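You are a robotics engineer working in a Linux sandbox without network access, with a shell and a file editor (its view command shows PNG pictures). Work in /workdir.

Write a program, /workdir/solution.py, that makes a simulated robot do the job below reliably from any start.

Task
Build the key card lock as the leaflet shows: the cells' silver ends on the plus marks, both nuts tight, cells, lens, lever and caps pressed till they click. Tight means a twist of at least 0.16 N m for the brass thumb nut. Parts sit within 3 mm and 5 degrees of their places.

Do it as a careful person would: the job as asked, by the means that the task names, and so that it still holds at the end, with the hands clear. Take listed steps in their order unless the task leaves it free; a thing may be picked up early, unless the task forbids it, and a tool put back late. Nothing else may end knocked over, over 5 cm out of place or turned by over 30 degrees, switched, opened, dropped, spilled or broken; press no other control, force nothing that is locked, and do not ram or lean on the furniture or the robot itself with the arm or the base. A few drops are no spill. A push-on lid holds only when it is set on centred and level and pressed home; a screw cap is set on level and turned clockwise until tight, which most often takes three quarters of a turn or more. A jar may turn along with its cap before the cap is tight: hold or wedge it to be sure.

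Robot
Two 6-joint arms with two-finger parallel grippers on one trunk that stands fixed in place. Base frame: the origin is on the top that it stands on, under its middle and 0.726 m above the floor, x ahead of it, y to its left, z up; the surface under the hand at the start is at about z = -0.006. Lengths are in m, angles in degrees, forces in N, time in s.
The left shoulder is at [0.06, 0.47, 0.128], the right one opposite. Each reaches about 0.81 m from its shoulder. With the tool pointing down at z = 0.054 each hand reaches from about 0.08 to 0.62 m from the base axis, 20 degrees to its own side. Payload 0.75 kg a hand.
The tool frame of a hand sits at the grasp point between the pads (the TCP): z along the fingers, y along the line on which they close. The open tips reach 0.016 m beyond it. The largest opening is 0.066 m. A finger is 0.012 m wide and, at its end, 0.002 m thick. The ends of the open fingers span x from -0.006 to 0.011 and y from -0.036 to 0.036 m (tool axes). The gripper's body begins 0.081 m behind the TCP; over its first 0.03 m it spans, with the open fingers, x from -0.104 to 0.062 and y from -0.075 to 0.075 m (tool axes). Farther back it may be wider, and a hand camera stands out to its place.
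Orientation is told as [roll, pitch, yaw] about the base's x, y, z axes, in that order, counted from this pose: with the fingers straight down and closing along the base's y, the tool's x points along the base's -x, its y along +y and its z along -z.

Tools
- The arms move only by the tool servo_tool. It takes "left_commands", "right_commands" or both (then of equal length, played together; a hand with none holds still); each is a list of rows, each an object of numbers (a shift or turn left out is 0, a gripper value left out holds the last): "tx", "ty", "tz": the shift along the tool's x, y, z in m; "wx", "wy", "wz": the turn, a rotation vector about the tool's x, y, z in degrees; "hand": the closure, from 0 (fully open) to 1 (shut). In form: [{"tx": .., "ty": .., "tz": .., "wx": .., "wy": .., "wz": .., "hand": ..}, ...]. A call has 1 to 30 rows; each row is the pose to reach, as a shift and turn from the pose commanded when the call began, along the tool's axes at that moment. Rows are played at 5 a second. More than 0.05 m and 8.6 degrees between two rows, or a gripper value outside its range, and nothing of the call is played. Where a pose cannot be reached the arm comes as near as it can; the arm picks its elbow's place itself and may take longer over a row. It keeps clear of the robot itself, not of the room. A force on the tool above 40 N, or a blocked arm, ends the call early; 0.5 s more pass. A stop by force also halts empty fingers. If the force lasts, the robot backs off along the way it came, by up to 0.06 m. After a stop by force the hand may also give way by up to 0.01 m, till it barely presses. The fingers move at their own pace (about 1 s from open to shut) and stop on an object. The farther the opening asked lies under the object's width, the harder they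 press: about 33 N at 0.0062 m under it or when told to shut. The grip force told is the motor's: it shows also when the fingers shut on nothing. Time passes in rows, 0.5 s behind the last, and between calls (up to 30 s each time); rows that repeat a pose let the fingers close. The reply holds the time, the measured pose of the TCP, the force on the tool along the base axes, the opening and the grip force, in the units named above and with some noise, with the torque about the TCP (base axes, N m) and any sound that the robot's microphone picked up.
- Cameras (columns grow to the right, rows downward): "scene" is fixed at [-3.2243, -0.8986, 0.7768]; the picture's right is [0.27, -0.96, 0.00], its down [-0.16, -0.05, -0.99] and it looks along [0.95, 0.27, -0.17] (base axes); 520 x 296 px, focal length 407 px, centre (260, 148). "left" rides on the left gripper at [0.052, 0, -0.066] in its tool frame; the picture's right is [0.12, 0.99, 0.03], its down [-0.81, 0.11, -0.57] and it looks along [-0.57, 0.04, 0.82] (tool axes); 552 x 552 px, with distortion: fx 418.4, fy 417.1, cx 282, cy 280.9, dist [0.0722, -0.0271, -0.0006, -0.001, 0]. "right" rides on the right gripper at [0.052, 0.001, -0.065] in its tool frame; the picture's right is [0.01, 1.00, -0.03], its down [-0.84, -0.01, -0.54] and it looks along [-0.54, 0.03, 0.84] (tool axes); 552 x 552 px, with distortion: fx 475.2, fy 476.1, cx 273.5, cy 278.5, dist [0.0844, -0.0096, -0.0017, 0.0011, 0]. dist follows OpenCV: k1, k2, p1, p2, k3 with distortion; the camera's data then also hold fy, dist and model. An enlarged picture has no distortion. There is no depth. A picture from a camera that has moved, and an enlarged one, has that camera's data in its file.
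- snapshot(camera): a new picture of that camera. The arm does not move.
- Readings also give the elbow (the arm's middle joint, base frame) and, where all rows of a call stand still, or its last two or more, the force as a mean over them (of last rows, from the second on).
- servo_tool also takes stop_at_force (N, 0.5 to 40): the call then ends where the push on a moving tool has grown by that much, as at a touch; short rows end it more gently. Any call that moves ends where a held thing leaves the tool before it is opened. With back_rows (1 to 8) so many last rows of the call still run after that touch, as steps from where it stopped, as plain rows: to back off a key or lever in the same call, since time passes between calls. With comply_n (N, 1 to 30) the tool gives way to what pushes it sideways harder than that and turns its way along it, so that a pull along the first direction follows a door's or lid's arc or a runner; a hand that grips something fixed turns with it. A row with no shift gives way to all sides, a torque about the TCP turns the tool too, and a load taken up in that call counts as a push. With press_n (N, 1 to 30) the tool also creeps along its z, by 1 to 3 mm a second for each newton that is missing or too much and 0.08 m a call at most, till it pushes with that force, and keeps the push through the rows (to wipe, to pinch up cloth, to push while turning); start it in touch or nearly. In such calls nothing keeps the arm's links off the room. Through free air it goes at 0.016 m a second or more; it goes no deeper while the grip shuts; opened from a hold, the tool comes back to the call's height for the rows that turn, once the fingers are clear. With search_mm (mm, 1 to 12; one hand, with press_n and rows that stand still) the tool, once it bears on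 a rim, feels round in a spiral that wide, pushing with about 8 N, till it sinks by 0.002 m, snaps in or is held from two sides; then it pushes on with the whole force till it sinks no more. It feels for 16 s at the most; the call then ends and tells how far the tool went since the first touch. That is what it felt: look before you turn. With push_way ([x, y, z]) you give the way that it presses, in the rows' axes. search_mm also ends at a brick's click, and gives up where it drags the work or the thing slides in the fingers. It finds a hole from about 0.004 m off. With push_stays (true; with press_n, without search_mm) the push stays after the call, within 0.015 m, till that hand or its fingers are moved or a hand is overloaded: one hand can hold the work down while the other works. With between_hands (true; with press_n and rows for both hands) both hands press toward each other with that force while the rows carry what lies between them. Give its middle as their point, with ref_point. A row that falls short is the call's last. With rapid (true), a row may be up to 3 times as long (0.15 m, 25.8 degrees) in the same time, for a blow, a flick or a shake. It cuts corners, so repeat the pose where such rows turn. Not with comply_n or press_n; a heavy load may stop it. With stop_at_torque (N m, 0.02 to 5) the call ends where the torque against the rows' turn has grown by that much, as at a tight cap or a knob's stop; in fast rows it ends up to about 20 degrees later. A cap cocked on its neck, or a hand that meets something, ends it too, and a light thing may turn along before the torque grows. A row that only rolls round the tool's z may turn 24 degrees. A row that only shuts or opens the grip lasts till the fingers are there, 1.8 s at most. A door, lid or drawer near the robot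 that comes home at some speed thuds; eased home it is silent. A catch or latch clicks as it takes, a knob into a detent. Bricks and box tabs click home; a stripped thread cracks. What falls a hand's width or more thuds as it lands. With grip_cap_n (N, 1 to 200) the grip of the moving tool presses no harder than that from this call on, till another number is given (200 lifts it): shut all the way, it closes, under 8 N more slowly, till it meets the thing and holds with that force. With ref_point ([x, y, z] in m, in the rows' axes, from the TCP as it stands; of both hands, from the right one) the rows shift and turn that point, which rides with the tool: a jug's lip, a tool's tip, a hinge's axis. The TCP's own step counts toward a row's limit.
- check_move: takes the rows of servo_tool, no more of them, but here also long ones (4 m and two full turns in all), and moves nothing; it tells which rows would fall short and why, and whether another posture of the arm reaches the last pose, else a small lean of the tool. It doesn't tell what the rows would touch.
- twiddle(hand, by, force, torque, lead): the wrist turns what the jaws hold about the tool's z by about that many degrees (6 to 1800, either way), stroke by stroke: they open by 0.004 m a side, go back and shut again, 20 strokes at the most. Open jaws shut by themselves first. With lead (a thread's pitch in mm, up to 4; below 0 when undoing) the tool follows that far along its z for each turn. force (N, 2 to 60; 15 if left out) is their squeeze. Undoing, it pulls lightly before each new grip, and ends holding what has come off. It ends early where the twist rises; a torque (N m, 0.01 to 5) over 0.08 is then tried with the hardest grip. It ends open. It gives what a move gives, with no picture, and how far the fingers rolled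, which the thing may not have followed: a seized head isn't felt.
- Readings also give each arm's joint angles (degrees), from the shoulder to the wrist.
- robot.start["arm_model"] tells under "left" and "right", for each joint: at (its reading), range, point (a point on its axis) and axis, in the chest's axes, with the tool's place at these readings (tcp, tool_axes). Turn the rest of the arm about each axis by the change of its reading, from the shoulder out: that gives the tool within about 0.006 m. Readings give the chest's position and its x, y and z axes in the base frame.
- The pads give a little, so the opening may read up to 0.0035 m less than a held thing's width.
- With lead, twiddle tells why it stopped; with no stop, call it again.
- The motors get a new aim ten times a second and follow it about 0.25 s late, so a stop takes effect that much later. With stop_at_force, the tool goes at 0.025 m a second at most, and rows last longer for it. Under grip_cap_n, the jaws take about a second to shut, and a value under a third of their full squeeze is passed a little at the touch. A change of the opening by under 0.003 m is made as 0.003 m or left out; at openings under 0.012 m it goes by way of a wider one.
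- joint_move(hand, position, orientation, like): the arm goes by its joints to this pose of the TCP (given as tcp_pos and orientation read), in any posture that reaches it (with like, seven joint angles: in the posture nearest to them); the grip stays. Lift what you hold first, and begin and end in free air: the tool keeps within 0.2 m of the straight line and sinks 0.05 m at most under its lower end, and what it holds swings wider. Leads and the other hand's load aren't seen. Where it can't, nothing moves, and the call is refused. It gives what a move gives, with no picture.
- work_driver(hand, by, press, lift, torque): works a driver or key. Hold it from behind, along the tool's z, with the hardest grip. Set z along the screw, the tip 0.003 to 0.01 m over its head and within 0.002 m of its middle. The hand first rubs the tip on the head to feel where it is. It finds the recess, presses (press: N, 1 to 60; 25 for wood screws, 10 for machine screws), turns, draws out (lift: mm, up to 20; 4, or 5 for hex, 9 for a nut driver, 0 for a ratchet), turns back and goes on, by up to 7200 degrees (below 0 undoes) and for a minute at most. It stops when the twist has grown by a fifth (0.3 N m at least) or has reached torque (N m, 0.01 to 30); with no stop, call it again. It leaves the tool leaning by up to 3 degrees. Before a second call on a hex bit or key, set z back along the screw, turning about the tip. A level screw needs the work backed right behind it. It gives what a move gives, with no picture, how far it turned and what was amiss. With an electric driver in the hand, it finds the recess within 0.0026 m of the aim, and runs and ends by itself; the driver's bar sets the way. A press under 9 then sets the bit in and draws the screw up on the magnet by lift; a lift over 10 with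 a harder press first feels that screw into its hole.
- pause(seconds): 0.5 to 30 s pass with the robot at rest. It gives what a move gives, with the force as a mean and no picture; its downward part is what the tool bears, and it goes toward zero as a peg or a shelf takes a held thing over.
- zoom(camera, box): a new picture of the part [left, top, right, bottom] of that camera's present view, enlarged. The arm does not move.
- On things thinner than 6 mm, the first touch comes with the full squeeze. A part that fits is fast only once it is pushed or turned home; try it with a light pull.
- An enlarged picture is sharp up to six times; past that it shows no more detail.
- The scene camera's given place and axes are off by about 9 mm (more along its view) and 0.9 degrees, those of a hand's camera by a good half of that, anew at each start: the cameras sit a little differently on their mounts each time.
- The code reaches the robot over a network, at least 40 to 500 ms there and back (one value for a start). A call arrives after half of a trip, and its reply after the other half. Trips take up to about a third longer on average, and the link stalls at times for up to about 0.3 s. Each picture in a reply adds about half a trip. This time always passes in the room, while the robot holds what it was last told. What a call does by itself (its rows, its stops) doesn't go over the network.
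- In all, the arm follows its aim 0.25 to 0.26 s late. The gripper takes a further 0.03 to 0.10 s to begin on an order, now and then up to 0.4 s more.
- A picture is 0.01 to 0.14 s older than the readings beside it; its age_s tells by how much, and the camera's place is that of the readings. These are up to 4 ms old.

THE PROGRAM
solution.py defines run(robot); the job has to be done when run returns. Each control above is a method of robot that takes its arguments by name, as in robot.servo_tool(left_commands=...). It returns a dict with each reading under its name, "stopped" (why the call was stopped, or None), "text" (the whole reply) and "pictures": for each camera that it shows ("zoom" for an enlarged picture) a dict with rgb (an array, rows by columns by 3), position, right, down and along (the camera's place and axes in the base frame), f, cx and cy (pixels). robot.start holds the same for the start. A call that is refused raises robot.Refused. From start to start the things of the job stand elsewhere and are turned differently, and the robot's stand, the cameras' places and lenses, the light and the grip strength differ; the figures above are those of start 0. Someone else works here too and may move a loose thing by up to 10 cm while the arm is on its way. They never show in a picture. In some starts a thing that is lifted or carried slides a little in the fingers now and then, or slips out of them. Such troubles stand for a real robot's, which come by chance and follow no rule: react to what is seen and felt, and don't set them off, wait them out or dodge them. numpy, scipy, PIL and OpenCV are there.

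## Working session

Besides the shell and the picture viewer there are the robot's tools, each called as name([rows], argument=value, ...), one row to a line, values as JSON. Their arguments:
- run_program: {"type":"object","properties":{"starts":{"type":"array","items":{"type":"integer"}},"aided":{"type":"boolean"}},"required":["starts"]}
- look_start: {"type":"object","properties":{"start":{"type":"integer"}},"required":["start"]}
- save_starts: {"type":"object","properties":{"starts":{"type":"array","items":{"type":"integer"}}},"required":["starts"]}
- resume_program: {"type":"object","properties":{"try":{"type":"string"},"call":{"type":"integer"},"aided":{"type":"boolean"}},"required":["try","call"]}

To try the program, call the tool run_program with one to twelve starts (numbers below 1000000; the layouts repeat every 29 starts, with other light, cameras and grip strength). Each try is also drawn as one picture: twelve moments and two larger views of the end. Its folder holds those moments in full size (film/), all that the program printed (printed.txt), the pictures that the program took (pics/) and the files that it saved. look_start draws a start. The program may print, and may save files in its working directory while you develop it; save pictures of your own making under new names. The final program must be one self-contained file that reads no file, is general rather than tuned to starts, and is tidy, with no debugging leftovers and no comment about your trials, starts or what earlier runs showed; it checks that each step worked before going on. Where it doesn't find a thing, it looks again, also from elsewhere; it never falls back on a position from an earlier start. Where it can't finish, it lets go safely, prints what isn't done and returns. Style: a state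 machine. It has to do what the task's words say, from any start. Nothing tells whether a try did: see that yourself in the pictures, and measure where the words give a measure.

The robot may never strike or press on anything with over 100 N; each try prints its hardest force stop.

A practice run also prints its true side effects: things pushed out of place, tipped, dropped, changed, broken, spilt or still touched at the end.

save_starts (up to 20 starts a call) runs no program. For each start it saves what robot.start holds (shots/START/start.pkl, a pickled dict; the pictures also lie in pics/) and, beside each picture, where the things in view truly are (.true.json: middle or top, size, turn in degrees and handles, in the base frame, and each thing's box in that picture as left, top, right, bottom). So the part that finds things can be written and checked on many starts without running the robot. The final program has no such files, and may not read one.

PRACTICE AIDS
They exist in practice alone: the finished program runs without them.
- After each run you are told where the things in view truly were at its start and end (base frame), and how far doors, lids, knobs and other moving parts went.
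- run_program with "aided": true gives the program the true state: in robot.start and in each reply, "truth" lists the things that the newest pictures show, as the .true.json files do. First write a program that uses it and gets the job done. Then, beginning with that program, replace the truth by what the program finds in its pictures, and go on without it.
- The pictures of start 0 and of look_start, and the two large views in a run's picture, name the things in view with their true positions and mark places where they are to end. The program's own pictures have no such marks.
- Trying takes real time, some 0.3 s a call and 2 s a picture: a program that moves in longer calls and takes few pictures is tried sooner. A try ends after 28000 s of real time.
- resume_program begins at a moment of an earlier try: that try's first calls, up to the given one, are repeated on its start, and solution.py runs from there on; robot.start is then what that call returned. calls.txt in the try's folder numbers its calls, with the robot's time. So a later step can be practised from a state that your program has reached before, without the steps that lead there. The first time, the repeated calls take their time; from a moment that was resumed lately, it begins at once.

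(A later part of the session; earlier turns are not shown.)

```bash
cd /workdir; cat src/00_head.py src/10_geometry.py src/20_shape.py src/30_view.py
```

```text
"""Builds the key card lock. Lengths are in mm and angles in radians, except at the robot's interface."""
import enum
import functools
import itertools
import operator
from dataclasses import dataclass, field

import cv2
import numpy as np
from scipy.optimize import least_squares, linear_sum_assignment
from scipy.spatial.transform import Rotation

# ---------------------------------------------------------------- geometry

DEG, TURN = np.pi / 180, 2 * np.pi
X, Y, Z = np.eye(3)
norm = np.linalg.norm
first, price = operator.itemgetter(0), operator.attrgetter("cost")


def unit(v):
    return v / np.maximum(norm(v, axis=-1, keepdims=True), 1e-12)


def wrap(angle, period=TURN):
    return (angle + period / 2) % period - period / 2


def rot(vector):
    return cv2.Rodrigues(np.asarray(vector, float))[0]


def rotvec(R):
    return Rotation.from_matrix(R[:3, :3]).as_rotvec()


def pose(R=None, p=(0, 0, 0)):
    T = np.eye(4)
    if R is not None:
        T[:3, :3] = R
    T[:3, 3] = p
    return T


def shift(x=0.0, y=0.0, z=0.0):
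    return pose(p=(x, y, z))


def turn(vector, about=(0, 0, 0)):
    R = rot(vector)
    return pose(R, about - R @ np.asarray(about, float))


def inv(T):
    return pose(T[:3, :3].T, -T[:3, :3].T @ T[:3, 3])


def apply(T, points):
    return np.asarray(points, float) @ T[:3, :3].T + T[:3, 3]


def step(twist):
    """The pose given by a shift and a rotation vector."""
    return pose(rot(twist[3:]), twist[:3])


def twist_of(T):
    return np.r_[T[:3, 3], rotvec(T)]


def adjoint(T):
    """Carries a small shift and turn from the frame T into the frame that T is given in."""
    R = T[:3, :3]
    return np.block([[R, np.cross(T[:3, 3], R.T).T], [0 * R, R]])


def yaw_of(T):
    return np.arctan2(T[1, 0], T[0, 0])


def tilt_of(T):
    return np.arccos(np.clip(T[2, 2], -1, 1))


def spread(xy, z, tilt, yaw):
    """Standard deviations of a pose, given in mm and degrees."""
    return np.array([xy, xy, z, tilt * DEG, tilt * DEG, yaw * DEG])


def leeway(T, frame, sigma):
    """The covariance of the pose T in its own frame, from deviations given in another frame."""
    carry = adjoint(inv(T) @ frame)
    return carry @ np.diag(np.square(sigma)) @ carry.T


def level(T):
    """The frame with the base's axes at the place of T."""
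    return shift(*T[:3, 3])


# ---------------------------------------------------------------- shapes

ALONG_X = pose(rot(Y * np.pi / 2))
ALONG_Y = pose(rot(-X * np.pi / 2))


class Shape:
    """A thing's edges, and the boxes and tubes that hide them."""

    def __init__(self, pitch=1.5):
        self.pitch = pitch
        self.points = np.zeros((0, 3))
        self.tangents = np.zeros((0, 3))
        self.radii = np.zeros(0)
        self.boxes = []
        self.tubes = []

    def _add(self, points, tangents, radius=0.0):
        self.points = np.vstack([self.points, points])
        self.tangents = np.vstack([self.tangents, np.broadcast_to(tangents, points.shape)])
        self.radii = np.r_[self.radii, np.broadcast_to(radius, len(points))]
        return self

    def line(self, a, b, radius=0.0):
        """A straight edge; with a radius, one outline of the cylinder round it."""
        a, b = np.array(a, float), np.array(b, float)
        count = max(1, int(norm(b - a) / self.pitch + 0.37))
        return self._add(a + np.outer((np.arange(count) + 0.5) / count, b - a), unit(b - a), radius)

    def rect(self, x0, x1, y0, y1, z):
        corners = [(x0, y0, z), (x1, y0, z), (x1, y1, z), (x0, y1, z)]
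        for k in range(4):
            self.line(corners[k - 1], corners[k])
        return self

    def circle(self, radius, z, at=np.eye(4), gap=0.0):
        count = max(8, int(2 * np.pi * radius / self.pitch))
        a = (np.pi - gap) * (2 * (np.arange(count) + 0.5) / count - 1)
        points = np.c_[radius * np.cos(a), radius * np.sin(a), np.full(count, z)]
        return self._add(apply(at, points), np.c_[-np.sin(a), np.cos(a), 0 * a] @ at[:3, :3].T)

    def box(self, x0, x1, y0, y1, z0, z1, edges="tsb"):
        """A solid box with its top, side and bottom edges."""
        self.boxes.append((np.eye(4), np.array([x0, y0, z0]), np.array([x1, y1, z1])))
        if "t" in edges:
            self.rect(x0, x1, y0, y1, z1)
        if "b" in edges:
            self.rect(x0, x1, y0, y1, z0)
        if "s" in edges:
            for x, y in itertools.product((x0, x1), (y0, y1)):
                self.line((x, y, z0), (x, y, z1))
        return self

    def tube(self, radius, z0, z1, bore=0.0, at=np.eye(4), edges="tsb", gap=0.0):
        """A solid or bored cylinder with its top, side and bottom edges."""
        self.tubes.append((inv(at), radius, bore, z0, z1))
        if "t" in edges:
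            self.circle(radius, z1, at, gap)
        if "b" in edges:
            self.circle(radius, z0, at, gap)
        if "s" in edges:
            for side in (-1, 1):
                self.line(apply(at, (0, 0, z0)), apply(at, (0, 0, z1)), side * radius)
        return self

    def join(self, other, T=np.eye(4), edges=True):
        back = inv(T)
        self.boxes += [(frame @ back, *rest) for frame, *rest in other.boxes]
        self.tubes += [(frame @ back, *rest) for frame, *rest in other.tubes]
        if edges:
            self._add(apply(T, other.points), other.tangents @ T[:3, :3].T, other.radii)
        return self

    def scaled(self, k):
        other = Shape(self.pitch)._add(self.points * k, self.tangents, self.radii * k)
        other.boxes, other.tubes = ([(pose(frame[:3, :3], frame[:3, 3] * k), *(size * k for size in sizes))
                                     for frame, *sizes in solids] for solids in (self.boxes, self.tubes))
        return other

    def outline(self, eye):
        """The edge points as they lie when seen from the eye."""
        toward = eye - self.points
        toward -= self.tangents * np.sum(toward * self.tangents, 1, keepdims=True)
        cos = np.minimum(np.abs(self.radii) / np.maximum(norm(toward, axis=1), 1e-6), 1)
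        toward = unit(toward)
        return (self.points + toward * (np.abs(self.radii) * cos)[:, None]
                + np.cross(self.tangents, toward) * (self.radii * np.sqrt(1 - cos ** 2))[:, None])

    def hides(self, points, eye, grow=-0.15):
        """Which points have one of the solids between them and the eye."""
        hidden = np.zeros(len(points), bool)
        for frame, low, high in self.boxes:
            p = apply(frame, points)
            d = apply(frame, eye) - p + 1e-9
            a, b = (low - grow - p) / d, (high + grow - p) / d
            hidden |= np.maximum(np.minimum(a, b).max(1), 0) < np.minimum(np.maximum(a, b).min(1), 1)
        for frame, radius, bore, z0, z1 in self.tubes:
            p = apply(frame, points)
            d = apply(frame, eye) - p + 1e-9
            a, b = (z0 - grow - p[:, 2]) / d[:, 2], (z1 + grow - p[:, 2]) / d[:, 2]
            t0, t1 = np.maximum(np.minimum(a, b), 0), np.minimum(np.maximum(a, b), 1)
            p, d = p[:, :2], d[:, :2]
            nearest = np.clip(-np.sum(p * d, 1) / np.sum(d * d, 1), t0, t1)
            r0, r1, least = (norm(p + d * t[:, None], axis=1) for t in (t0, t1, nearest))
            hidden |= (t0 < t1) & (least < radius + grow) & (np.maximum(r0, r1) > bore - grow)
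        return hidden

    def distance(self, points):
        """How far each point is from the nearest solid."""
        least = np.full(len(points), 1e4)
        for frame, low, high in self.boxes:
            p = apply(frame, points)
            out = np.maximum(low - p, p - high)
            least = np.minimum(least, norm(np.maximum(out, 0), axis=1) + np.minimum(out.max(1), 0))
        for frame, radius, bore, z0, z1 in self.tubes:
            p = apply(frame, points)
            r = norm(p[:, :2], axis=1)
            out = np.c_[np.maximum(r - radius, bore - r) if bore else r - radius,
                        np.maximum(z0 - p[:, 2], p[:, 2] - z1)]
            least = np.minimum(least, norm(np.maximum(out, 0), axis=1) + np.minimum(out.max(1), 0))
        return least

    def corners(self):
        """The corners of boxes round all solids."""
        spans = self.boxes + [(frame, (-r, -r, z0), (r, r, z1)) for frame, r, _, z0, z1 in self.tubes]
        return np.vstack([apply(inv(frame), list(itertools.product(*zip(low, high)))) for frame, low, high in spans])

    def bounds(self):
        return self.corners.min(0), self.corners.max(0)

    def core(self):
        """Points spread through the solids."""
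        points = np.random.default_rng(0).uniform(*self.bounds, (6000, 3))
        return points[self.distance(points) < -1.5][:150]


# ---------------------------------------------------------------- pictures

@dataclass
class Fit:
    """A shape's pose in the camera's frame, how sharply the picture fixes it, and the share of edges found."""
    T: np.ndarray
    information: np.ndarray
    score: float
    count: int


class View:
    """One picture of a hand camera, and the fitting of shapes to its edges."""

    DIRECTIONS = 8

    def __init__(self, picture):
        self.rgb = np.asarray(picture["rgb"], np.uint8)
        self.height, self.width = self.rgb.shape[:2]
        self.focal = np.array([picture["f"], picture.get("fy", picture["f"])])
        self.centre = np.array([picture["cx"], picture["cy"]]) - 0.5
        self.dist = np.array(picture.get("dist", np.zeros(5)), float)
        self.blocked = np.zeros((self.height, self.width), np.uint8)
        self.log = cv2.GaussianBlur(np.log(self.rgb.astype(np.float32) + 25), (0, 0), 0.8)
        gx, gy = (cv2.Scharr(self.log, cv2.CV_32F, *order, scale=1 / 32) for order in ((1, 0), (0, 1)))
        self.tensor = np.dstack([np.einsum("ijk,ijk->ij", a, b) for a, b in ((gx, gx), (gx, gy), (gy, gy))])
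        self.faint = max(0.012, 2.0 * float(np.sqrt(np.median(self.tensor[::4, ::4, ::2].sum(2)))))
        self._responses = {}

    def project(self, points):
        x, y = (points[..., k] / np.maximum(points[..., 2], 1.0) for k in (0, 1))
        k1, k2, p1, p2, _ = self.dist
        r2 = np.minimum(x * x + y * y, 1.5)
        gain = 1 + r2 * (k1 + k2 * r2)
        return np.stack([x * gain + 2 * p1 * x * y + p2 * (r2 + 2 * x * x),
                         y * gain + 2 * p2 * x * y + p1 * (r2 + 2 * y * y)], -1) * self.focal + self.centre

    def rays(self, pixels):
        pixels = np.asarray(pixels, float)
        rays = np.concatenate([(pixels - self.centre) / self.focal, np.ones(pixels.shape[:-1] + (1,))], -1)
        for _ in range(4):
            rays[..., :2] += (pixels - self.project(rays)) / self.focal
        return rays

    def shows(self, points, margin=4):
        """Which points, given in the camera's frame, are in the picture and not behind a finger."""
        u, v = np.moveaxis(self.project(points), -1, 0)
        inside = ((points[..., 2] > 20) & (u > margin) & (v > margin)
                  & (u < self.width - 1 - margin) & (v < self.height - 1 - margin))
        inside[inside] = self.blocked[v[inside].astype(int), u[inside].astype(int)] == 0
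        return inside

    def edges(self, shape, T, screens=()):
        """The indices and places of the shape's visible edge points; screens are (shape, pose) pairs in the way."""
        eye = inv(T)[:3, 3]
        points = shape.outline(eye)
        index = np.flatnonzero(self.shows(apply(T, points)))
        index = index[~shape.hides(points[index], eye)]
        for screen, at in screens:
            back = inv(at)
            index = index[~screen.hides(apply(back @ T, points[index]), back[:3, 3], grow=1.0)]
        return index, points[index]

    def normals(self, T, points, tangents):
        pixels = self.project(apply(T, points))
        along = unit(self.project(apply(T, points + 0.1 * tangents)) - pixels)
        return pixels, np.c_[-along[:, 1], along[:, 0]]

    def peaks(self, pixels, normals, reach):
        """Offsets and strengths of the edges that cross each normal within reach pixels."""
        offsets = np.arange(-reach - 1, reach + 1.1, 0.5 if reach < 6 else 1.0, dtype=np.float32)
        at = (pixels[:, None] + normals[:, None] * offsets[:, None]).astype(np.float32)
        xx, xy, yy = np.moveaxis(cv2.remap(self.tensor, at, None, cv2.INTER_CUBIC), -1, 0)
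        nx, ny = normals[:, :1].astype(np.float32), normals[:, 1:].astype(np.float32)
        across = np.maximum(xx * nx * nx + 2 * xy * nx * ny + yy * ny * ny, 1e-12)
        aligned = np.clip(across / np.maximum(xx + yy, 1e-12), 0, 1)[:, 1:-1]
        g = np.sqrt(across)
        before, here, after = g[:, :-2], g[:, 1:-1], g[:, 2:]
        free = cv2.remap(self.blocked, at, None, cv2.INTER_NEAREST)[:, 1:-1] == 0
        peak = (here > before) & (here >= after) & (here > 0.6 * self.faint) & free
        strength = peak * aligned ** 4 * here ** 2 / (here ** 2 + (1.5 * self.faint) ** 2)
        fine = 0.5 * (before - after) / np.minimum(before - 2 * here + after, -1e-9) * peak
        where = offsets[1:-1] + fine * (offsets[1] - offsets[0])
        best = np.argsort(-strength, 1)[:, :4]
        return np.take_along_axis(where, best, 1), np.take_along_axis(strength, best, 1)

    def jacobian(self, T, points, normals):
        """How a shift and turn of the shape in its own frame moves each edge along its normal."""
        p = apply(T, points)
        n = normals * self.focal / p[:, 2:]
        pull = np.c_[n, -np.sum(n * p[:, :2], 1) / p[:, 2]] @ T[:3, :3]
        return np.c_[pull, np.cross(points, pull)]

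    def fit(self, shape, T, sigma, reach=10, screens=(), prior=None):
        """Refines the pose T. It is held to the prior pose with deviations sigma in the shape's own frame."""
        prior = T if prior is None else prior
        stiffness = np.diag(sigma ** -2.0) if sigma.ndim == 1 else np.linalg.inv(sigma)
        for radius in [r for r in (24, 16, 10, 6) if r <= reach] + [4, 3]:
            if radius > 3:
                index, points = self.edges(shape, T, screens)
            if len(index) < 12:
                return Fit(T, np.zeros((6, 6)), 0.0, 0)
            pixels, normals = self.normals(T, points, shape.tangents[index])
            where, strength = self.peaks(pixels, normals, radius)
            J = self.jacobian(T, points, normals)
            off, move = twist_of(inv(prior) @ T), np.zeros(6)
            for width in np.geomspace(radius / 2, max(radius / 6, 0.7), 5):
                vote = strength * np.exp(-0.5 * ((where - (J @ move)[:, None]) / width) ** 2)
                total = vote.sum(1)
                target = (vote * where).sum(1) / (total + 1e-9)
                weight = total / (total + 0.3) / (1 + width) ** 2
                information = (J.T * weight) @ J
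                move = np.linalg.solve(information + stiffness, J.T @ (weight * target) - stiffness @ off)
            T = T @ step(move)
        found = (strength * np.exp(-0.5 * (where - (J @ move)[:, None]) ** 2)).max(1)
        shown, expected = (np.linalg.det((normals.T * w) @ normals + 3 * np.mean(w) * np.eye(2)) for w in (found, 1))
        return Fit(T, information, float(np.sqrt(max(shown, 0) / expected)), len(index))

    def responses(self, cell):
        """Per edge direction, a coarse map of where such edges are, less what is common round about."""
        if cell not in self._responses:
            xx, xy, yy = np.moveaxis(cv2.resize(self.tensor, None, fx=0.5, fy=0.5, interpolation=cv2.INTER_AREA), -1, 0)
            free = self.blocked[:2 * len(xx):2, :2 * xx.shape[1]:2] == 0
            maps = []
            for a in np.arange(self.DIRECTIONS) * np.pi / self.DIRECTIONS:
                c, s = float(np.cos(a)), float(np.sin(a))
                across = xx * (c * c) + xy * (2 * c * s) + yy * (s * s)
                aligned = np.square(np.square(across / (xx + yy + 1e-12)))
                response = free * np.square(aligned) * across / (across + (2 * self.faint) ** 2)
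                k = cell // 2
                response = cv2.GaussianBlur(cv2.dilate(response, np.ones((k, k)))[k // 2::k, k // 2::k], (0, 0), 0.6)
                maps.append(response - 0.7 * cv2.blur(response, (9, 9)))
            self._responses[cell] = np.array(maps)
        return self._responses[cell]

    def search(self, shape, poses, reach, cell=4, keep=3, screens=(), most=160):
        """Slides the shape over the picture from each pose; returns the best (score, pose, pixel shift) triples."""
        span = int(reach / cell) + 1
        maps = np.pad(self.responses(cell), ((0, 0), (span, span + 1), (span, span + 1)))
        windows = np.lib.stride_tricks.sliding_window_view(maps, (2 * span + 1,) * 2, (1, 2))
        found = []
        for T in poses:
            index, points = self.edges(shape, T, screens)
            if len(index) < 12:
                continue
            some = np.linspace(0, len(index) - 1, min(most, len(index))).astype(int)
            pixels, normals = self.normals(T, points[some], shape.tangents[index[some]])
            direction = np.round(np.arctan2(normals[:, 1], normals[:, 0]) / np.pi * self.DIRECTIONS).astype(int)
            u, v = ((pixels + 0.5) // cell).astype(int).T
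            score = windows[direction % self.DIRECTIONS, v, u].mean(0) * len(index) ** 0.25
            rows, columns = np.nonzero(score == cv2.dilate(score, np.ones((3, 3))))
            for k in np.argsort(-score[rows, columns])[:keep]:
                found.append((float(score[rows[k], columns[k]]), T, cell * np.array([columns[k] - span, rows[k] - span])))
        return sorted(found, key=lambda item: -item[0])[:keep]

    def slid(self, T, offset, anchor=(0, 0, 0), normal=Z):
        """The pose T moved in its own plane, so that the anchor point moves by offset pixels."""
        point, normal = apply(T, anchor), T[:3, :3] @ normal
        ray = self.rays(self.project(point) + offset)
        return shift(*(ray * (point @ normal) / (ray @ normal) - point)) @ T

    def swung(self, T, offset):
        """The pose T as it would be with the camera turned so that the picture moves by offset pixels."""
        return turn(np.array([-offset[1], offset[0], 0]) / self.focal[0] / 1.1) @ T

    # From here on, poses and points are given in the base frame.

    def local(self, screens):
        return [(shape, inv(self.camera) @ T) for shape, T in screens]

    def sees(self, points, screens=(), grow=0.0):
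        seen = self.shows(apply(inv(self.camera), points))
        for shape, T in screens:
            back = inv(T)
            seen[seen] = ~shape.hides(apply(back, points[seen]), apply(back, self.camera[:3, 3]), grow)
        return seen

    def colours(self, points):
        """Red over green, blue over green and brightness at the points, as logarithms."""
        u, v = np.clip(self.project(apply(inv(self.camera), points)) + 0.5, 0, (self.width - 1, self.height - 1)).T
        r, g, b = self.log[v.astype(int), u.astype(int)].T
        return np.c_[r - g, b - g, (r + g + b) / 3]

    def agreement(self, shape, T):
        """The share of the shape's edges that the picture shows at about this pose."""
        T = inv(self.camera) @ T
        index, points = self.edges(shape, T)
        if len(index) < 12:
            return 0.0
        where, strength = self.peaks(*self.normals(T, points, shape.tangents[index]), 3)
        return float((strength * np.exp(-0.2 * where ** 2)).max(1).mean())

    def find(self, shape, poses, reach, sigma, screens=(), cell=4, keep=3):
        """Scores and poses, best first, of a shape that lies within reach pixels of one of the poses, at their height."""
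        screens, found = self.local(screens), [(0.0, poses[0])]
        for _, T, offset in self.search(shape, inv(self.camera) @ np.array(poses), reach, cell, keep, screens, 45 * cell):
            T = self.slid(T, offset, normal=(self.camera @ T)[2, :3])
            there = self.camera @ T
            fit = self.fit(shape, T, leeway(there, level(there), sigma), 16 if cell > 4 else 2200 / T[2, 3], screens)
            found.append((fit.score, self.camera @ fit.T))
        return sorted(found, key=first, reverse=True)[:keep]

    def track(self, shape, T, frame, sigma, screens=(), reach=0):
        """Refines a pose whose deviations are known in a frame, also trying places within reach pixels."""
        covariance, screens, prior = leeway(T, frame, sigma), self.local(screens), inv(self.camera) @ T
        starts = [prior]
        if reach:
            depth = apply(prior, shape.points.mean(0))[2]
            starts += [shift(*offset / self.focal * depth) @ prior
                       for _, _, offset in self.search(shape, [prior], reach, 4, 2, screens)]
        fit = max((self.fit(shape, start, covariance, 10, screens, prior) for start in starts), key=lambda fit: fit.score)
        return fit.score, self.camera @ fit.T
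```

```bash
cd /workdir; cat src/50_arm.py src/55_kit.py
```

```text
# ---------------------------------------------------------------- arms

DOWN = np.diag([-1.0, 1.0, -1.0])
UPPER_ARM, FOREARM, HAND = np.array([59.55, 0.0, 300.0]), 300.0, 199.74
FLANGE = np.array([[0.0, 0.0, 1.0], [0.0, 1.0, 0.0], [-1.0, 0.0, 0.0]])
JOINT_RANGE = np.array([[-172, -100, 6, -170, 8, -171], [172, 68, 174, 170, 123, 171]]) * DEG
WIDEST = 66.0
TIP, PAD = np.array([3.5, 0.0, 14.5]), np.array([2.5, 0.0, 10.0])
COMPLIANCE = np.array([0.42, 0.17, 0.2, 0.75, 0.4, 2.0]) * DEG
SHOULDER = np.eye(6)[1]
KEEP_OUT = Shape().tube(109, -15, 82, edges="")
SHORTFALLS = ("out of reach", "robot's body")


class Setback(Exception):
    """A step went otherwise than planned."""


def finger_shape(gap):
    """The outlines of both fingers in the tool's frame."""
    s = Shape()
    for k in (-1, 1):
        y = k * gap / 2
        s.line((-0.5, y, 14.45), (8.3, y, 14.45)).line((-1.85, y + 0.1 * k, 13.45), (-15.8, y + 3.95 * k, -27.55))
        s.line((9.5, y, 13.45), (14.4, y + 15.5 * k, -15.55))
    return s


def finger_hull(gap, side):
    """The corners of one finger in the tool's frame."""
    corners = np.array([(-1.5, 0, 14.5), (9.4, 0, 14.5), (-22, 5.5, -46), (13, 5.5, -46), (19.5, 33, -46), (-22, 33, -46)])
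    return (corners + (0, gap / 2, 0)) * (1, side, 1)


@functools.cache
def hand_balls(gap):
    """Balls (x, y, z, radius) in the tool's frame that fill the fingers, the gripper and its cameras."""
    balls = []
    for h in (0, 2.5, 5, 8, 12, 16, 21, 27, 34, 42, 52, 64, 78):
        for x in np.linspace(-1.5 - 0.4 * h, 9.4 + 0.2 * h, 4):
            for y in np.linspace(0, min(1.5 + 0.45 * h, 24), 2 + (h > 20)) + gap / 2:
                balls += [(x, side * y, 14.5 - h, 0.07 * h) for side in (-1, 1)]
    balls += [(x, y, -97, 21) for x in (-12, 12) for y in range(-64, 65, 16)]
    balls += [(52, 0, -70, 13), (48, 0, -95, 20), (-65, 0, -140, 24)]
    balls += [(x, y, -130, 27) for x in (-90, -108) for y in (-10, 10)]
    return np.array(balls + [(0, 0, z, 45) for z in (-135, -170, -205)])


def as_balls(points, radius=0.0):
    return np.c_[points, np.broadcast_to(radius, len(points))]


def closure(gap):
    return float(np.clip(1 - gap / WIDEST, 0, 1))


def tool_pose(point, yaw, pitch=0.0, roll=0.0):
    return pose(rot(Z * yaw) @ rot(Y * pitch) @ rot(X * roll) @ DOWN, point)


class Arm:
    """One arm: its kinematics, what it was found to be off by, and motion against its joints' friction."""

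    def __init__(self, robot, name):
        self.robot, self.name = robot, name
        self.side = 1 if name == "left" else -1
        start = robot.start
        self.shoulder = 1e3 * np.add(start["arm_model"][name]["point"][1], (0, 0, start["chest position"][2]))
        self.errors = np.zeros(17)
        self.given_mount = np.eye(4)
        self.take(start)
        self.aim = self.before = self.q
        self.sounds = ""
        self.shunned = []
        self.other = None
        picture = start["pictures"][name]
        axes = Rotation.from_matrix(np.transpose([picture[k] for k in ("right", "down", "along")])).as_matrix()
        self.given_mount = inv(self.tool) @ pose(axes, 1e3 * np.array(picture["position"]))

    # Kinematics.

    def chain(self, q):
        """The tool's pose and the joints' axes and places, by the arm's drawing."""
        R, point, axes, points = np.eye(3), self.shoulder, [], []
        links = ((Z, 0 * X), (Y, UPPER_ARM), (Y, FOREARM * X), (X, 0 * X), (Y, 0 * X), (X, HAND * X))
        for angle, (axis, link) in zip(q - (0, 0, np.pi / 2, 0, 0, 0), links):
            axes.append(R @ axis)
            points.append(point)
            R = R @ rot(axis * angle)
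            point = point + R @ link
        return pose(R @ FLANGE, point), np.array(axes), np.array(points)

    def solve(self, T):
        """The joint angles for a pose by the arm's drawing, or None beyond its reach."""
        wrist = T[:3, 3] - HAND * T[:3, 2] - self.shoulder
        far, upper = norm(wrist), norm(UPPER_ARM)
        if not 60 < far < upper + FOREARM:
            return None
        crank = np.arctan2(UPPER_ARM[0], UPPER_ARM[2])
        q0 = np.arctan2(wrist[1], wrist[0])
        q1 = (np.arctan2(norm(wrist[:2]), wrist[2]) - crank
              - np.arccos((upper ** 2 + far ** 2 - FOREARM ** 2) / (2 * upper * far)))
        q2 = np.pi + crank - np.arccos((upper ** 2 + FOREARM ** 2 - far ** 2) / (2 * upper * FOREARM))
        M = (rot(Z * q0) @ rot(Y * (q1 + q2 - np.pi / 2))).T @ T[:3, :3] @ FLANGE.T
        return np.array([q0, q1, q2, np.arctan2(M[1, 0], -M[2, 0]), np.arccos(np.clip(M[0, 0], -1, 1)),
                         np.arctan2(M[0, 1], M[0, 2])])

    def loads(self, q):
        """The torque of the arm's weight on each joint, in N m."""
        T, axes, points = self.chain(q)
        masses = ((2, 0.8, 0.3 * points[1] + 0.7 * points[2]), (3, 0.7, (points[2] + points[3]) / 2),
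                  (6, 0.9, points[3] + T[:3, :3] @ (-10, 0, 90)))
        torque = np.zeros(6)
        for joints, mass, centre in masses:
            lever = (centre - points)[:joints]
            torque[:joints] += 9.81e-3 * mass * (lever[:, 0] * axes[:joints, 1] - lever[:, 1] * axes[:joints, 0])
        return torque

    def deflection(self, q):
        """What the true joint angles exceed their readings by."""
        return DEG * (self.errors[:6] + np.r_[0, 0, 0, self.errors[15:], 0] * self.loads(q))

    def true_pose(self, q):
        return shift(*self.errors[12:15]) @ self.chain(q + self.deflection(q))[0]

    def joints_for(self, T):
        """The readings at which the tool truly has this pose, or None where it cannot."""
        q = self.solve(shift(*-self.errors[12:15]) @ T)
        if q is None:
            return None
        q = q - self.deflection(q - DEG * self.errors[:6])
        return q if np.all((JOINT_RANGE[0] < q) & (q < JOINT_RANGE[1])) else None

    @property
    def mount(self):
        return self.given_mount @ step(self.errors[6:12] * spread(1, 1, 1, 1))

    @property
    def tool(self):
        return self.true_pose(self.q)

    @property
    def camera(self):
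        return self.tool @ self.mount

    def gaze(self, point, distance, yaw, pitch=0.0, roll=0.0):
        """The tool's pose from which the camera has the point in its picture, just clear of the fingers."""
        T = tool_pose(point, yaw, pitch, roll)
        return T @ shift(*-apply(self.mount, (0, -0.12 * distance, distance)))

    def balls(self, q, gap):
        """Balls that fill the hand and the forearm at these readings."""
        T, _, points = self.chain(q + DEG * self.errors[:6])
        hand = hand_balls(round(gap))
        return np.r_[np.c_[apply(T, hand[:, :3]), hand[:, 3]], as_balls(np.linspace(points[2], points[3], 7), 40)]

    def upper_arm(self, q):
        elbow = self.chain(q)[2][2]
        return as_balls(np.linspace(self.shoulder - 0.1 * (elbow - self.shoulder), elbow, 12), np.linspace(62, 45, 12))

    def own_room(self, q, balls):
        """How far the hand among these balls keeps from where the robot does not let it go: its foot and upper arm."""
        hand, upper = balls[:-7], self.upper_arm(q)
        return min((KEEP_OUT.distance(hand[:, :3] - self.shoulder * (1, 1, 0)) - hand[:, 3]).min(),
                   (norm(hand[-30:, None, :3] - upper[:, :3], axis=2) - hand[-30:, 3:] - upper[:, 3]).min() + 20)

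    def sees_past(self, T, point):
        """Whether the camera, at this pose of the tool, sees past the upper arm to the point."""
        balls, line = self.upper_arm(self.solve(T)), np.linspace((T @ self.mount)[:3, 3], point, 15)
        return bool(np.all(norm(line[:, None] - balls[:, :3], axis=2) > balls[:, 3] + 15))

    def levers(self, q, point):
        """How each joint shifts and turns a point of the tool."""
        T, axes, points = self.chain(q + DEG * self.errors[:6])
        return np.c_[np.cross(axes, apply(T, point) - points), axes]

    def bearing(self, point):
        return np.arctan2(point[1] - self.shoulder[1], point[0] - self.shoulder[0])

    # Readings and commands.

    def take(self, reply):
        """Notes a reply's readings; the joint angles and the tool's pose are blended, as each is rounded."""
        self.reply = reply
        self.gap = 1e3 * reply[f"{self.name}_finger_gap"]
        self.squeeze = reply[f"{self.name}_gripper_force"]
        self.force = np.array(reply[f"{self.name}_ft_force"])
        q = np.delete(reply[f"{self.name}_joint angles"], 2) * DEG * (-self.side, 1, 1, -self.side, 1, -self.side)
        T, axes, points = self.chain(q)
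        R = Rotation.from_euler("xyz", reply[f"{self.name}_orientation"], degrees=True).as_matrix() @ DOWN
        J = np.c_[np.cross(axes, T[:3, 3] - points) / 0.2, axes / (0.05 * DEG)].T
        miss = np.r_[(1e3 * np.array(reply[f"{self.name}_tcp_pos"]) - T[:3, 3]) / 0.2,
                     rotvec(R @ T[:3, :3].T) / (0.05 * DEG)]
        self.q = q + np.linalg.solve(J.T @ J + np.eye(6) / (0.04 * DEG) ** 2, J.T @ miss)
        return reply

    def settle(self, reply, aim, expected=None):
        """Notes the outcome of a motion, and tells whether the expected stop ended it."""
        self.before = self.q
        self.take(reply)
        self.sounds += str(reply.get("heard", ""))
        stop = reply["stopped"] or next((words for words in SHORTFALLS if words in reply["text"]), None)
        self.aim = self.q if stop else aim
        if stop and not (expected and expected in stop):
            self.shunned += [aim] * ("left the tool" not in stop)
            raise Setback(f"the {self.name} arm stopped: {stop}")
        return bool(stop)

    def play(self, aims, gap=None):
        """Sends the motors through these joint angles, five a second."""
        path, last = [], self.aim
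        for aim in aims:
            move = twist_of(inv(self.chain(last)[0]) @ self.chain(aim)[0])
            path += list(np.linspace(last, aim, 2 + int(max(norm(move[:3]) / 42, norm(move[3:]) / (7.5 * DEG))))[1:])
            last = aim
        for start in range(0, len(path), 30):
            back, rows = inv(self.chain(self.aim)[0]), []
            for aim in path[start:start + 30]:
                move = twist_of(back @ self.chain(aim)[0]) / spread(1e3, 1e3, 1, 1)
                rows.append(dict(zip(("tx", "ty", "tz", "wx", "wy", "wz"), move.tolist())))
                if gap is not None:
                    rows[-1]["hand"] = closure(gap)
            self.settle(self.robot.servo_tool(**{f"{self.name}_commands": rows}), aim)

    def fingers(self, gap):
        self.play([self.aim] * 3, gap)

    def roll(self, angle, pace=23.9, torque=None):
        """Turns the last joint alone to this angle, by pace degrees a row; tells whether the torque stopped it."""
        by = (angle - self.aim[5]) / DEG
        rows = [{"wz": part} for part in np.linspace(0, by, 2 + int(abs(by) / pace))[1:].tolist()]
        stop = {"stop_at_torque": torque} if torque else {}
        reply = self.robot.servo_tool(**{f"{self.name}_commands": rows}, **stop)
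        return self.settle(reply, np.r_[self.aim[:5], angle], "torque")

    def lag(self, q, way):
        """What the readings exceed the aim by, once the joints have moved in these directions (-1 to 1)."""
        load = self.loads(q)
        sag = np.array([0, 0.17, 0.1, 0.34, 0.46, 0]) * load + 0.11 * SHOULDER
        friction = np.array([0.14, 0.64 + 0.07 * abs(load[1]), 0.46, 0.1, 0.27, 0.2])
        return DEG * (sag - np.clip(way, -1, 1) * friction)

    # Motions.

    def swing(self, q):
        """Goes by the joints to these readings, which also makes the motors' aim known."""
        aim = q - self.lag(q, (q - self.q) / (0.2 * DEG))
        T = self.chain(aim)[0]
        like = np.insert(aim / DEG * (-self.side, 1, 1, -self.side, 1, -self.side), 2, 0)
        angles = Rotation.from_matrix(T[:3, :3] @ DOWN).as_euler("xyz", degrees=True)
        try:
            reply = self.robot.joint_move(hand=self.name, position=(T[:3, 3] / 1e3).tolist(),
                                          orientation=angles.tolist(), like=like.tolist())
        except self.robot.Refused:
            self.shunned.append(q)
            raise
        self.settle(reply, aim)
        self.confirm(q, 16)

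    def confirm(self, q, tolerance):
        """Makes sure that nothing has kept the tool from getting to these readings."""
        note("   off", norm((self.true_pose(q) - self.tool)[:3, 3]), norm(self.force))
        if norm((self.true_pose(q) - self.tool)[:3, 3]) > tolerance:
            self.shunned.append(q)
            raise Setback(f"something is in the {self.name} arm's way")

    def reach(self, T):
        q = self.joints_for(T)
        if q is None:
            raise Setback(f"a pose is beyond the {self.name} arm's reach")
        return q

    def glide(self, *poses, pace=12.0, gap=None):
        """Moves the tool along straight lines through the poses, by about pace mm a row."""
        path, last = [self.q], self.tool
        for T in poses:
            move = twist_of(inv(last) @ T)
            count = 2 + int(max(norm(move[:3]), 150 * norm(move[3:])) / pace)
            path += [self.reach(last @ step(move * np.sin(a) ** 2)) for a in np.linspace(0, np.pi / 2, count + 1)[1:]]
            last = T
        ways = [(path[min(k + 1, len(path) - 1)] - path[max(k - 3, 0)]) / (0.2 * DEG) for k in range(1, len(path))]
        self.play([q - self.lag(q, way) for q, way in zip(path[1:], ways)], gap)

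    def rise(self, height):
        """Lifts the tool straight up, as far as the arm reaches."""
        for part in (1, 0.75, 0.5, 0.25):
            T = shift(z=part * height) @ self.tool
            q = self.joints_for(T)
            if q is not None and q[2] > 17 * DEG:
                return self.glide(T)

    def landing(self, point, height):
        """The readings at which a point of the tool gets to this height by the shoulder alone."""
        q = self.q
        for _ in range(2):
            q = q + SHOULDER * (height - apply(self.true_pose(q), point)[2]) / self.levers(q, point)[1, 2]
        return q

    def trim(self, T, point, tolerance=0.35, yaw_tolerance=0.5 * DEG, tries=5):
        """Sets the wrist so that the shoulder alone will bring a point of the tool to where it is at the pose T.

        The joints stick, so each one that is off is shaken into place with a fading swing."""
        goal, bias = apply(T, point), np.zeros(6)
        for _ in range(tries):
            q = self.landing(point, goal[2])
            there = self.true_pose(q)
            miss = np.r_[(goal - apply(there, point))[:2], rotvec(T @ inv(there))[2]]
            change = np.r_[0, 0, 0, np.linalg.solve(self.levers(q, point)[3:, [0, 1, 5]].T, miss)]
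            off = np.abs(change) > np.r_[np.full(5, tolerance / HAND), yaw_tolerance]
            note("   trim", miss / (1, 1, DEG))
            if not off.any():
                return
            q = self.q + change * off
            aim = q - self.lag(q, 0) + bias * off
            self.play([aim + off * k * DEG for k in (1.1, -0.9, 0.7, -0.55, 0.4, -0.2, 0)])
            bias += 0.5 * off * (q - self.q)

    def land(self, point, height, force=0.0):
        """Lowers a point of the tool by the shoulder alone, while friction keeps the other joints in place."""
        q = self.landing(point, height)
        aim = q - self.lag(q, 1) - COMPLIANCE * self.levers(q, point)[:, 2] * force / 1e3
        self.play(np.linspace(self.aim, np.where(SHOULDER, aim, self.aim), 5)[1:])

    def approach(self, T, point, exactly):
        """Brings a point of the tool down to where it is at the pose T."""
        goal = apply(T, point)
        self.glide(shift(z=0.5) @ T, pace=5)
        self.confirm(self.reach(T), 8)
        miss = apply(self.tool, point) - goal
        note("  glided", miss)
        if norm(miss[:2]) > (0.7 if exactly else 2.0):
            self.trim(shift(z=miss[2]) @ T, point, 0.5 if exactly else 1.0, 2 * DEG, 3)
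        if apply(self.tool, point)[2] > goal[2] + 2:
            self.land(point, goal[2] + 0.5)
        note("  landed", apply(self.tool, point) - goal)

    def bear(self, T, point, force, shake=()):
        """Goes to the pose T and pushes straight down at a point of the tool, then shakes the joints by these angles."""
        q = self.reach(T)
        torque = -self.levers(q, point)[:, 2] * force / 1e3
        aim = q + COMPLIANCE * torque - self.lag(q, (q - self.q) / (0.3 * DEG) + torque)
        self.play([*np.linspace(self.aim, aim, 4)[1:], *(aim + angles for angles in shake), aim])

    def relax(self):
        self.play(np.linspace(self.aim, self.q - self.lag(self.q, -0.4 * SHOULDER), 4)[1:])

    # The camera.

    def look(self):
        """A new picture, with the fingers and arms masked and the camera's true pose attached."""
        view = View(self.robot.snapshot(camera=self.name)["pictures"][self.name])
        view.q, view.gap = self.q, self.gap
        other = self.other
        view.limbs = np.r_[self.upper_arm(self.q), other.upper_arm(other.q), other.balls(other.q, other.gap)]
        self.register(view)
        return view

    def register(self, view, margin=5):
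        view.camera = self.true_pose(view.q) @ self.mount
        view.blocked[:] = 0
        view._responses.clear()
        for side in (-1, 1):
            hull = finger_hull(view.gap, side)
            points = apply(inv(self.mount), np.linspace(hull[[0, 1, 1, 0]], hull[2:], 8).reshape(-1, 3))
            outline = cv2.convexHull(np.clip(view.project(points), -5e3, 5e3).astype(np.int32))
            cv2.fillConvexPoly(view.blocked, outline, 1)
            cv2.polylines(view.blocked, [outline], True, 1, 2 * margin)
        for centre, radius in zip(apply(inv(view.camera), view.limbs[:, :3]), view.limbs[:, 3] + 3):
            if centre[2] > max(radius, 0.82 * norm(centre[:2])):
                cv2.circle(view.blocked, view.project(centre).astype(int).tolist(),
                           int(radius * view.focal[0] / centre[2]), 1, -1)


# ---------------------------------------------------------------- parts and seats

ALL_ROUND, ACROSS_Y, ACROSS_X = range(0, 360, 15), (0, 180), (90, 270)
LEANS = (0, 10, -10, 20, -20, 30, -30)


@dataclass(eq=False)
class Grip:
    """The tool's pose in a part's frame, the width it holds, how awkward it is, whether it serves at a seat,
    and how the part is tipped when it is stood on its foot with this grip."""
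    T: np.ndarray
    width: float
    cost: float
    fits: bool
    tipped: np.ndarray = None


@dataclass(eq=False)
class Kind:
    """A kind of part. Its colour is given against the table's, and it looks the same when turned by the period."""
    name: str
    shape: Shape
    colour: tuple
    clarity: float
    grips: list
    period: float = TURN
    rests: tuple = (np.eye(4),)
    axis: tuple = (0, 0, 1)
    patch: np.ndarray = None
    scattered: bool = True

    def yaws(self, pitch):
        """Turns about the vertical that make a difference."""
        return np.arange(0, self.period or TURN * (self.axis[2] == 0) or pitch, pitch)

    def likenesses(self):
        """The turns that leave the part as it is."""
        return [turn(np.multiply(self.axis, a)) for a in np.arange(0, TURN - 1e-6, self.period or 15 * DEG)]

    def nearest(self, T, other):
        """The likeness of the pose T that is turned most like the other pose."""
        angle = rotvec(inv(T) @ other) @ self.axis
        return T @ turn(np.multiply(self.axis, angle - wrap(angle, self.period) if self.period else angle))


@dataclass(eq=False)
class Seat:
    """Where a part belongs in the lock, how far above that it first meets the seat, and what holds it there."""
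    kind: Kind
    T: np.ndarray
    depth: float
    host: "Seat" = None
    fastening: str = ""
    found: np.ndarray = None
    fastened: bool = False
    done: bool = False


def squeezed(held, grip):
    """A part's pose in the tool's frame, once the shutting fingers have pushed it to their middle."""
    x, y, z = apply(held @ grip.T, PAD)
    return shift(y=-y) @ held


def make_kit(k):
    """The kinds of part of a kit that is k times the nominal size."""

    def grips(centre, width, yaws, leans=LEANS, rolls=(0,), cost=0.0, fits=True):
        return [Grip(tool_pose(k * np.array(centre), yaw * DEG, lean * DEG, roll * DEG) @ shift(*-PAD - Z * abs(lean) / 20),
                     k * width, cost, fits) for lean in leans for yaw in yaws for roll in rolls]

    def cap(name, radius, height, colour, clarity):
        return Kind(name, puck(radius, height, 1.5).circle(radius, 5.8), colour, clarity, grips(7 * Z, 2 * radius, [0]), 0,
                    patch=k * (height * Z + 6.5 * np.array([X, Y, 0 * X, -X, -Y])))

    def righting(way, yaw, height, lift):
        """A grip on the lying lever's hub, with one finger beside the bar."""
        T = tool_pose(k * height * Z, (90 - way * 65) * DEG, 60 * DEG) @ turn(Z * yaw) @ shift(*-PAD)
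        return Grip(T, k * 27.8, 0, False, shift(z=lift) @ turn(-Y * way * 17 * DEG, -13.5 * way * k * X))

    bar = (0, -28, 25.4)
    on_side = [shift(z=13.9 * k) @ turn(X * 2.1 * DEG) @ turn(Y * way * np.pi / 2) @ shift(z=-18 * k) for way in (-1, 1)]
    kinds = [
        Kind("cell", cell_shape(), (0.73, -0.51, -0.23), 0.52,
             grips(0 * Z, 13.9, ACROSS_Y) + grips(0 * Z, 50.3, ACROSS_X, [0], cost=8), 0, (shift(z=6.95 * k),), (1, 0, 0),
             k * np.linspace(-21 * X, -13 * X, 5)),
        Kind("hub", hub_shape(), (0.38, -0.71, -0.28), 0.68, grips(13 * Z, 24.8, ALL_ROUND)),
        Kind("motor", motor_shape(), (0.16, -0.13, 0.4), 0.6,
             grips((0, -9, 13), 19.7, ACROSS_X) + grips((0, -1, 12), 39.7, ACROSS_Y, cost=4)),
        Kind("board", board_shape(), (-0.46, -0.55, -0.57), 0.65, grips(9.5 * Z, 20, ALL_ROUND)),
        Kind("spring ring", ring_shape(19.9, 12.85, 10.9), (-0.16, 0.32, -0.3), 0.7, grips(7 * Z, 39.8, [0]), 0),
        Kind("coil", ring_shape(15.9, 10.35, 10.5), (0.69, -0.44, -0.58), 0.72, grips(7 * Z, 31.8, [0]), 0),
        Kind("key cylinder", Shape().tube(8.5, 0.5, 22.7).rect(-0.8, 0.8, -4.2, 4.2, 23), (0.31, -0.65, -0.23), 0.65,
             grips(16 * Z, 17, range(0, 180, 15)), np.pi),
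        Kind("holder", Shape().tube(22, 0, 22), (0.36, -0.39, -0.17), 0.7, [], 0),
        Kind("spindle", spindle_shape(), (0.16, -0.12, 0.0), 0.6, grips(42 * Z, 8, [0]), np.pi / 2, (),
             scattered=False),
        Kind("cover", cover_shape(), (0.35, -0.55, -0.15), 0.65, grips(17 * Z, 60, ACROSS_Y), scattered=False),
        Kind("nut", Shape().tube(11.8, 5, 14).tube(7, 0, 5, edges="").circle(3.15, 14), (0.4, -0.73, -0.22), 0.73,
             grips(8 * Z, 23.8, [0]), 0),
        Kind("lever", lever_shape(), (0.3, -0.5, -0.1), 0.6,
             grips(22 * Z, 27.8, (258, 270, 282)) + grips(22 * Z, 27.8, (78, 90, 102), cost=4)
             + grips(bar, 20, ACROSS_X, fits=False) + grips(bar, 12.8, ACROSS_X, LEANS, (90, -90), fits=False)
             + [righting(way, *how) for way in (-1, 1) for how in ((0, 5.2, 0.5), (np.pi, 3.8, 3.5))],
             rests=(np.eye(4), *on_side)),
        cap("keyhole cap", 12, 12, (0.16, -0.11, 0.09), 0.56),
        cap("lens", 21, 13, (0.18, -0.12, -1.2), 0.65),
        cap("lever cap", 14, 12, (0.47, -0.24, -0.56), 0.66),
    ]
    for kind in kinds:
        kind.shape = kind.shape.scaled(k)
    return {kind.name: kind for kind in kinds}


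def make_seats(kit, k, bay_turns):
    """The seats in the leaflet's order."""

    def seat(name, x, z, depth, host=None, fastening="", y=0.0, yaw=0.0):
        return Seat(kit[name], pose(rot(Z * yaw), k * np.array([x, y, z])), k * depth, host, fastening)

    hub, board, cover = seat("hub", HUB_X, 0, 5.9), seat("board", BOARD_X, 3.7, 5.5), seat("cover", 0, -3, 32)
    spindle = seat("spindle", HUB_X, 2, 16, hub)
    lever = seat("lever", HUB_X, 26.5, 29.5, spindle, "click")
    return [*(seat("cell", x, 9.3, 9, None, "click", y, yaw) for (x, y), yaw in zip(BAYS, bay_turns)),
            hub, seat("motor", MOTOR_X, 0, 6), board,
            seat("spring ring", HUB_X, 5.9, 12, hub), seat("coil", BOARD_X, 5.3, 13.4, board),
            seat("key cylinder", KEY_X, 0, 7.8), spindle, cover,
            seat("nut", -STUD_X, 26.5, 12, None, "thread"), seat("nut", STUD_X, 26.5, 12, None, "thread"),
            lever, seat("keyhole cap", KEY_X, 26.5, 5, cover, "click"), seat("lens", BOARD_X, 26.5, 5, cover, "click"),
            seat("lever cap", HUB_X, 60.5, 5, lever, "click")]
```

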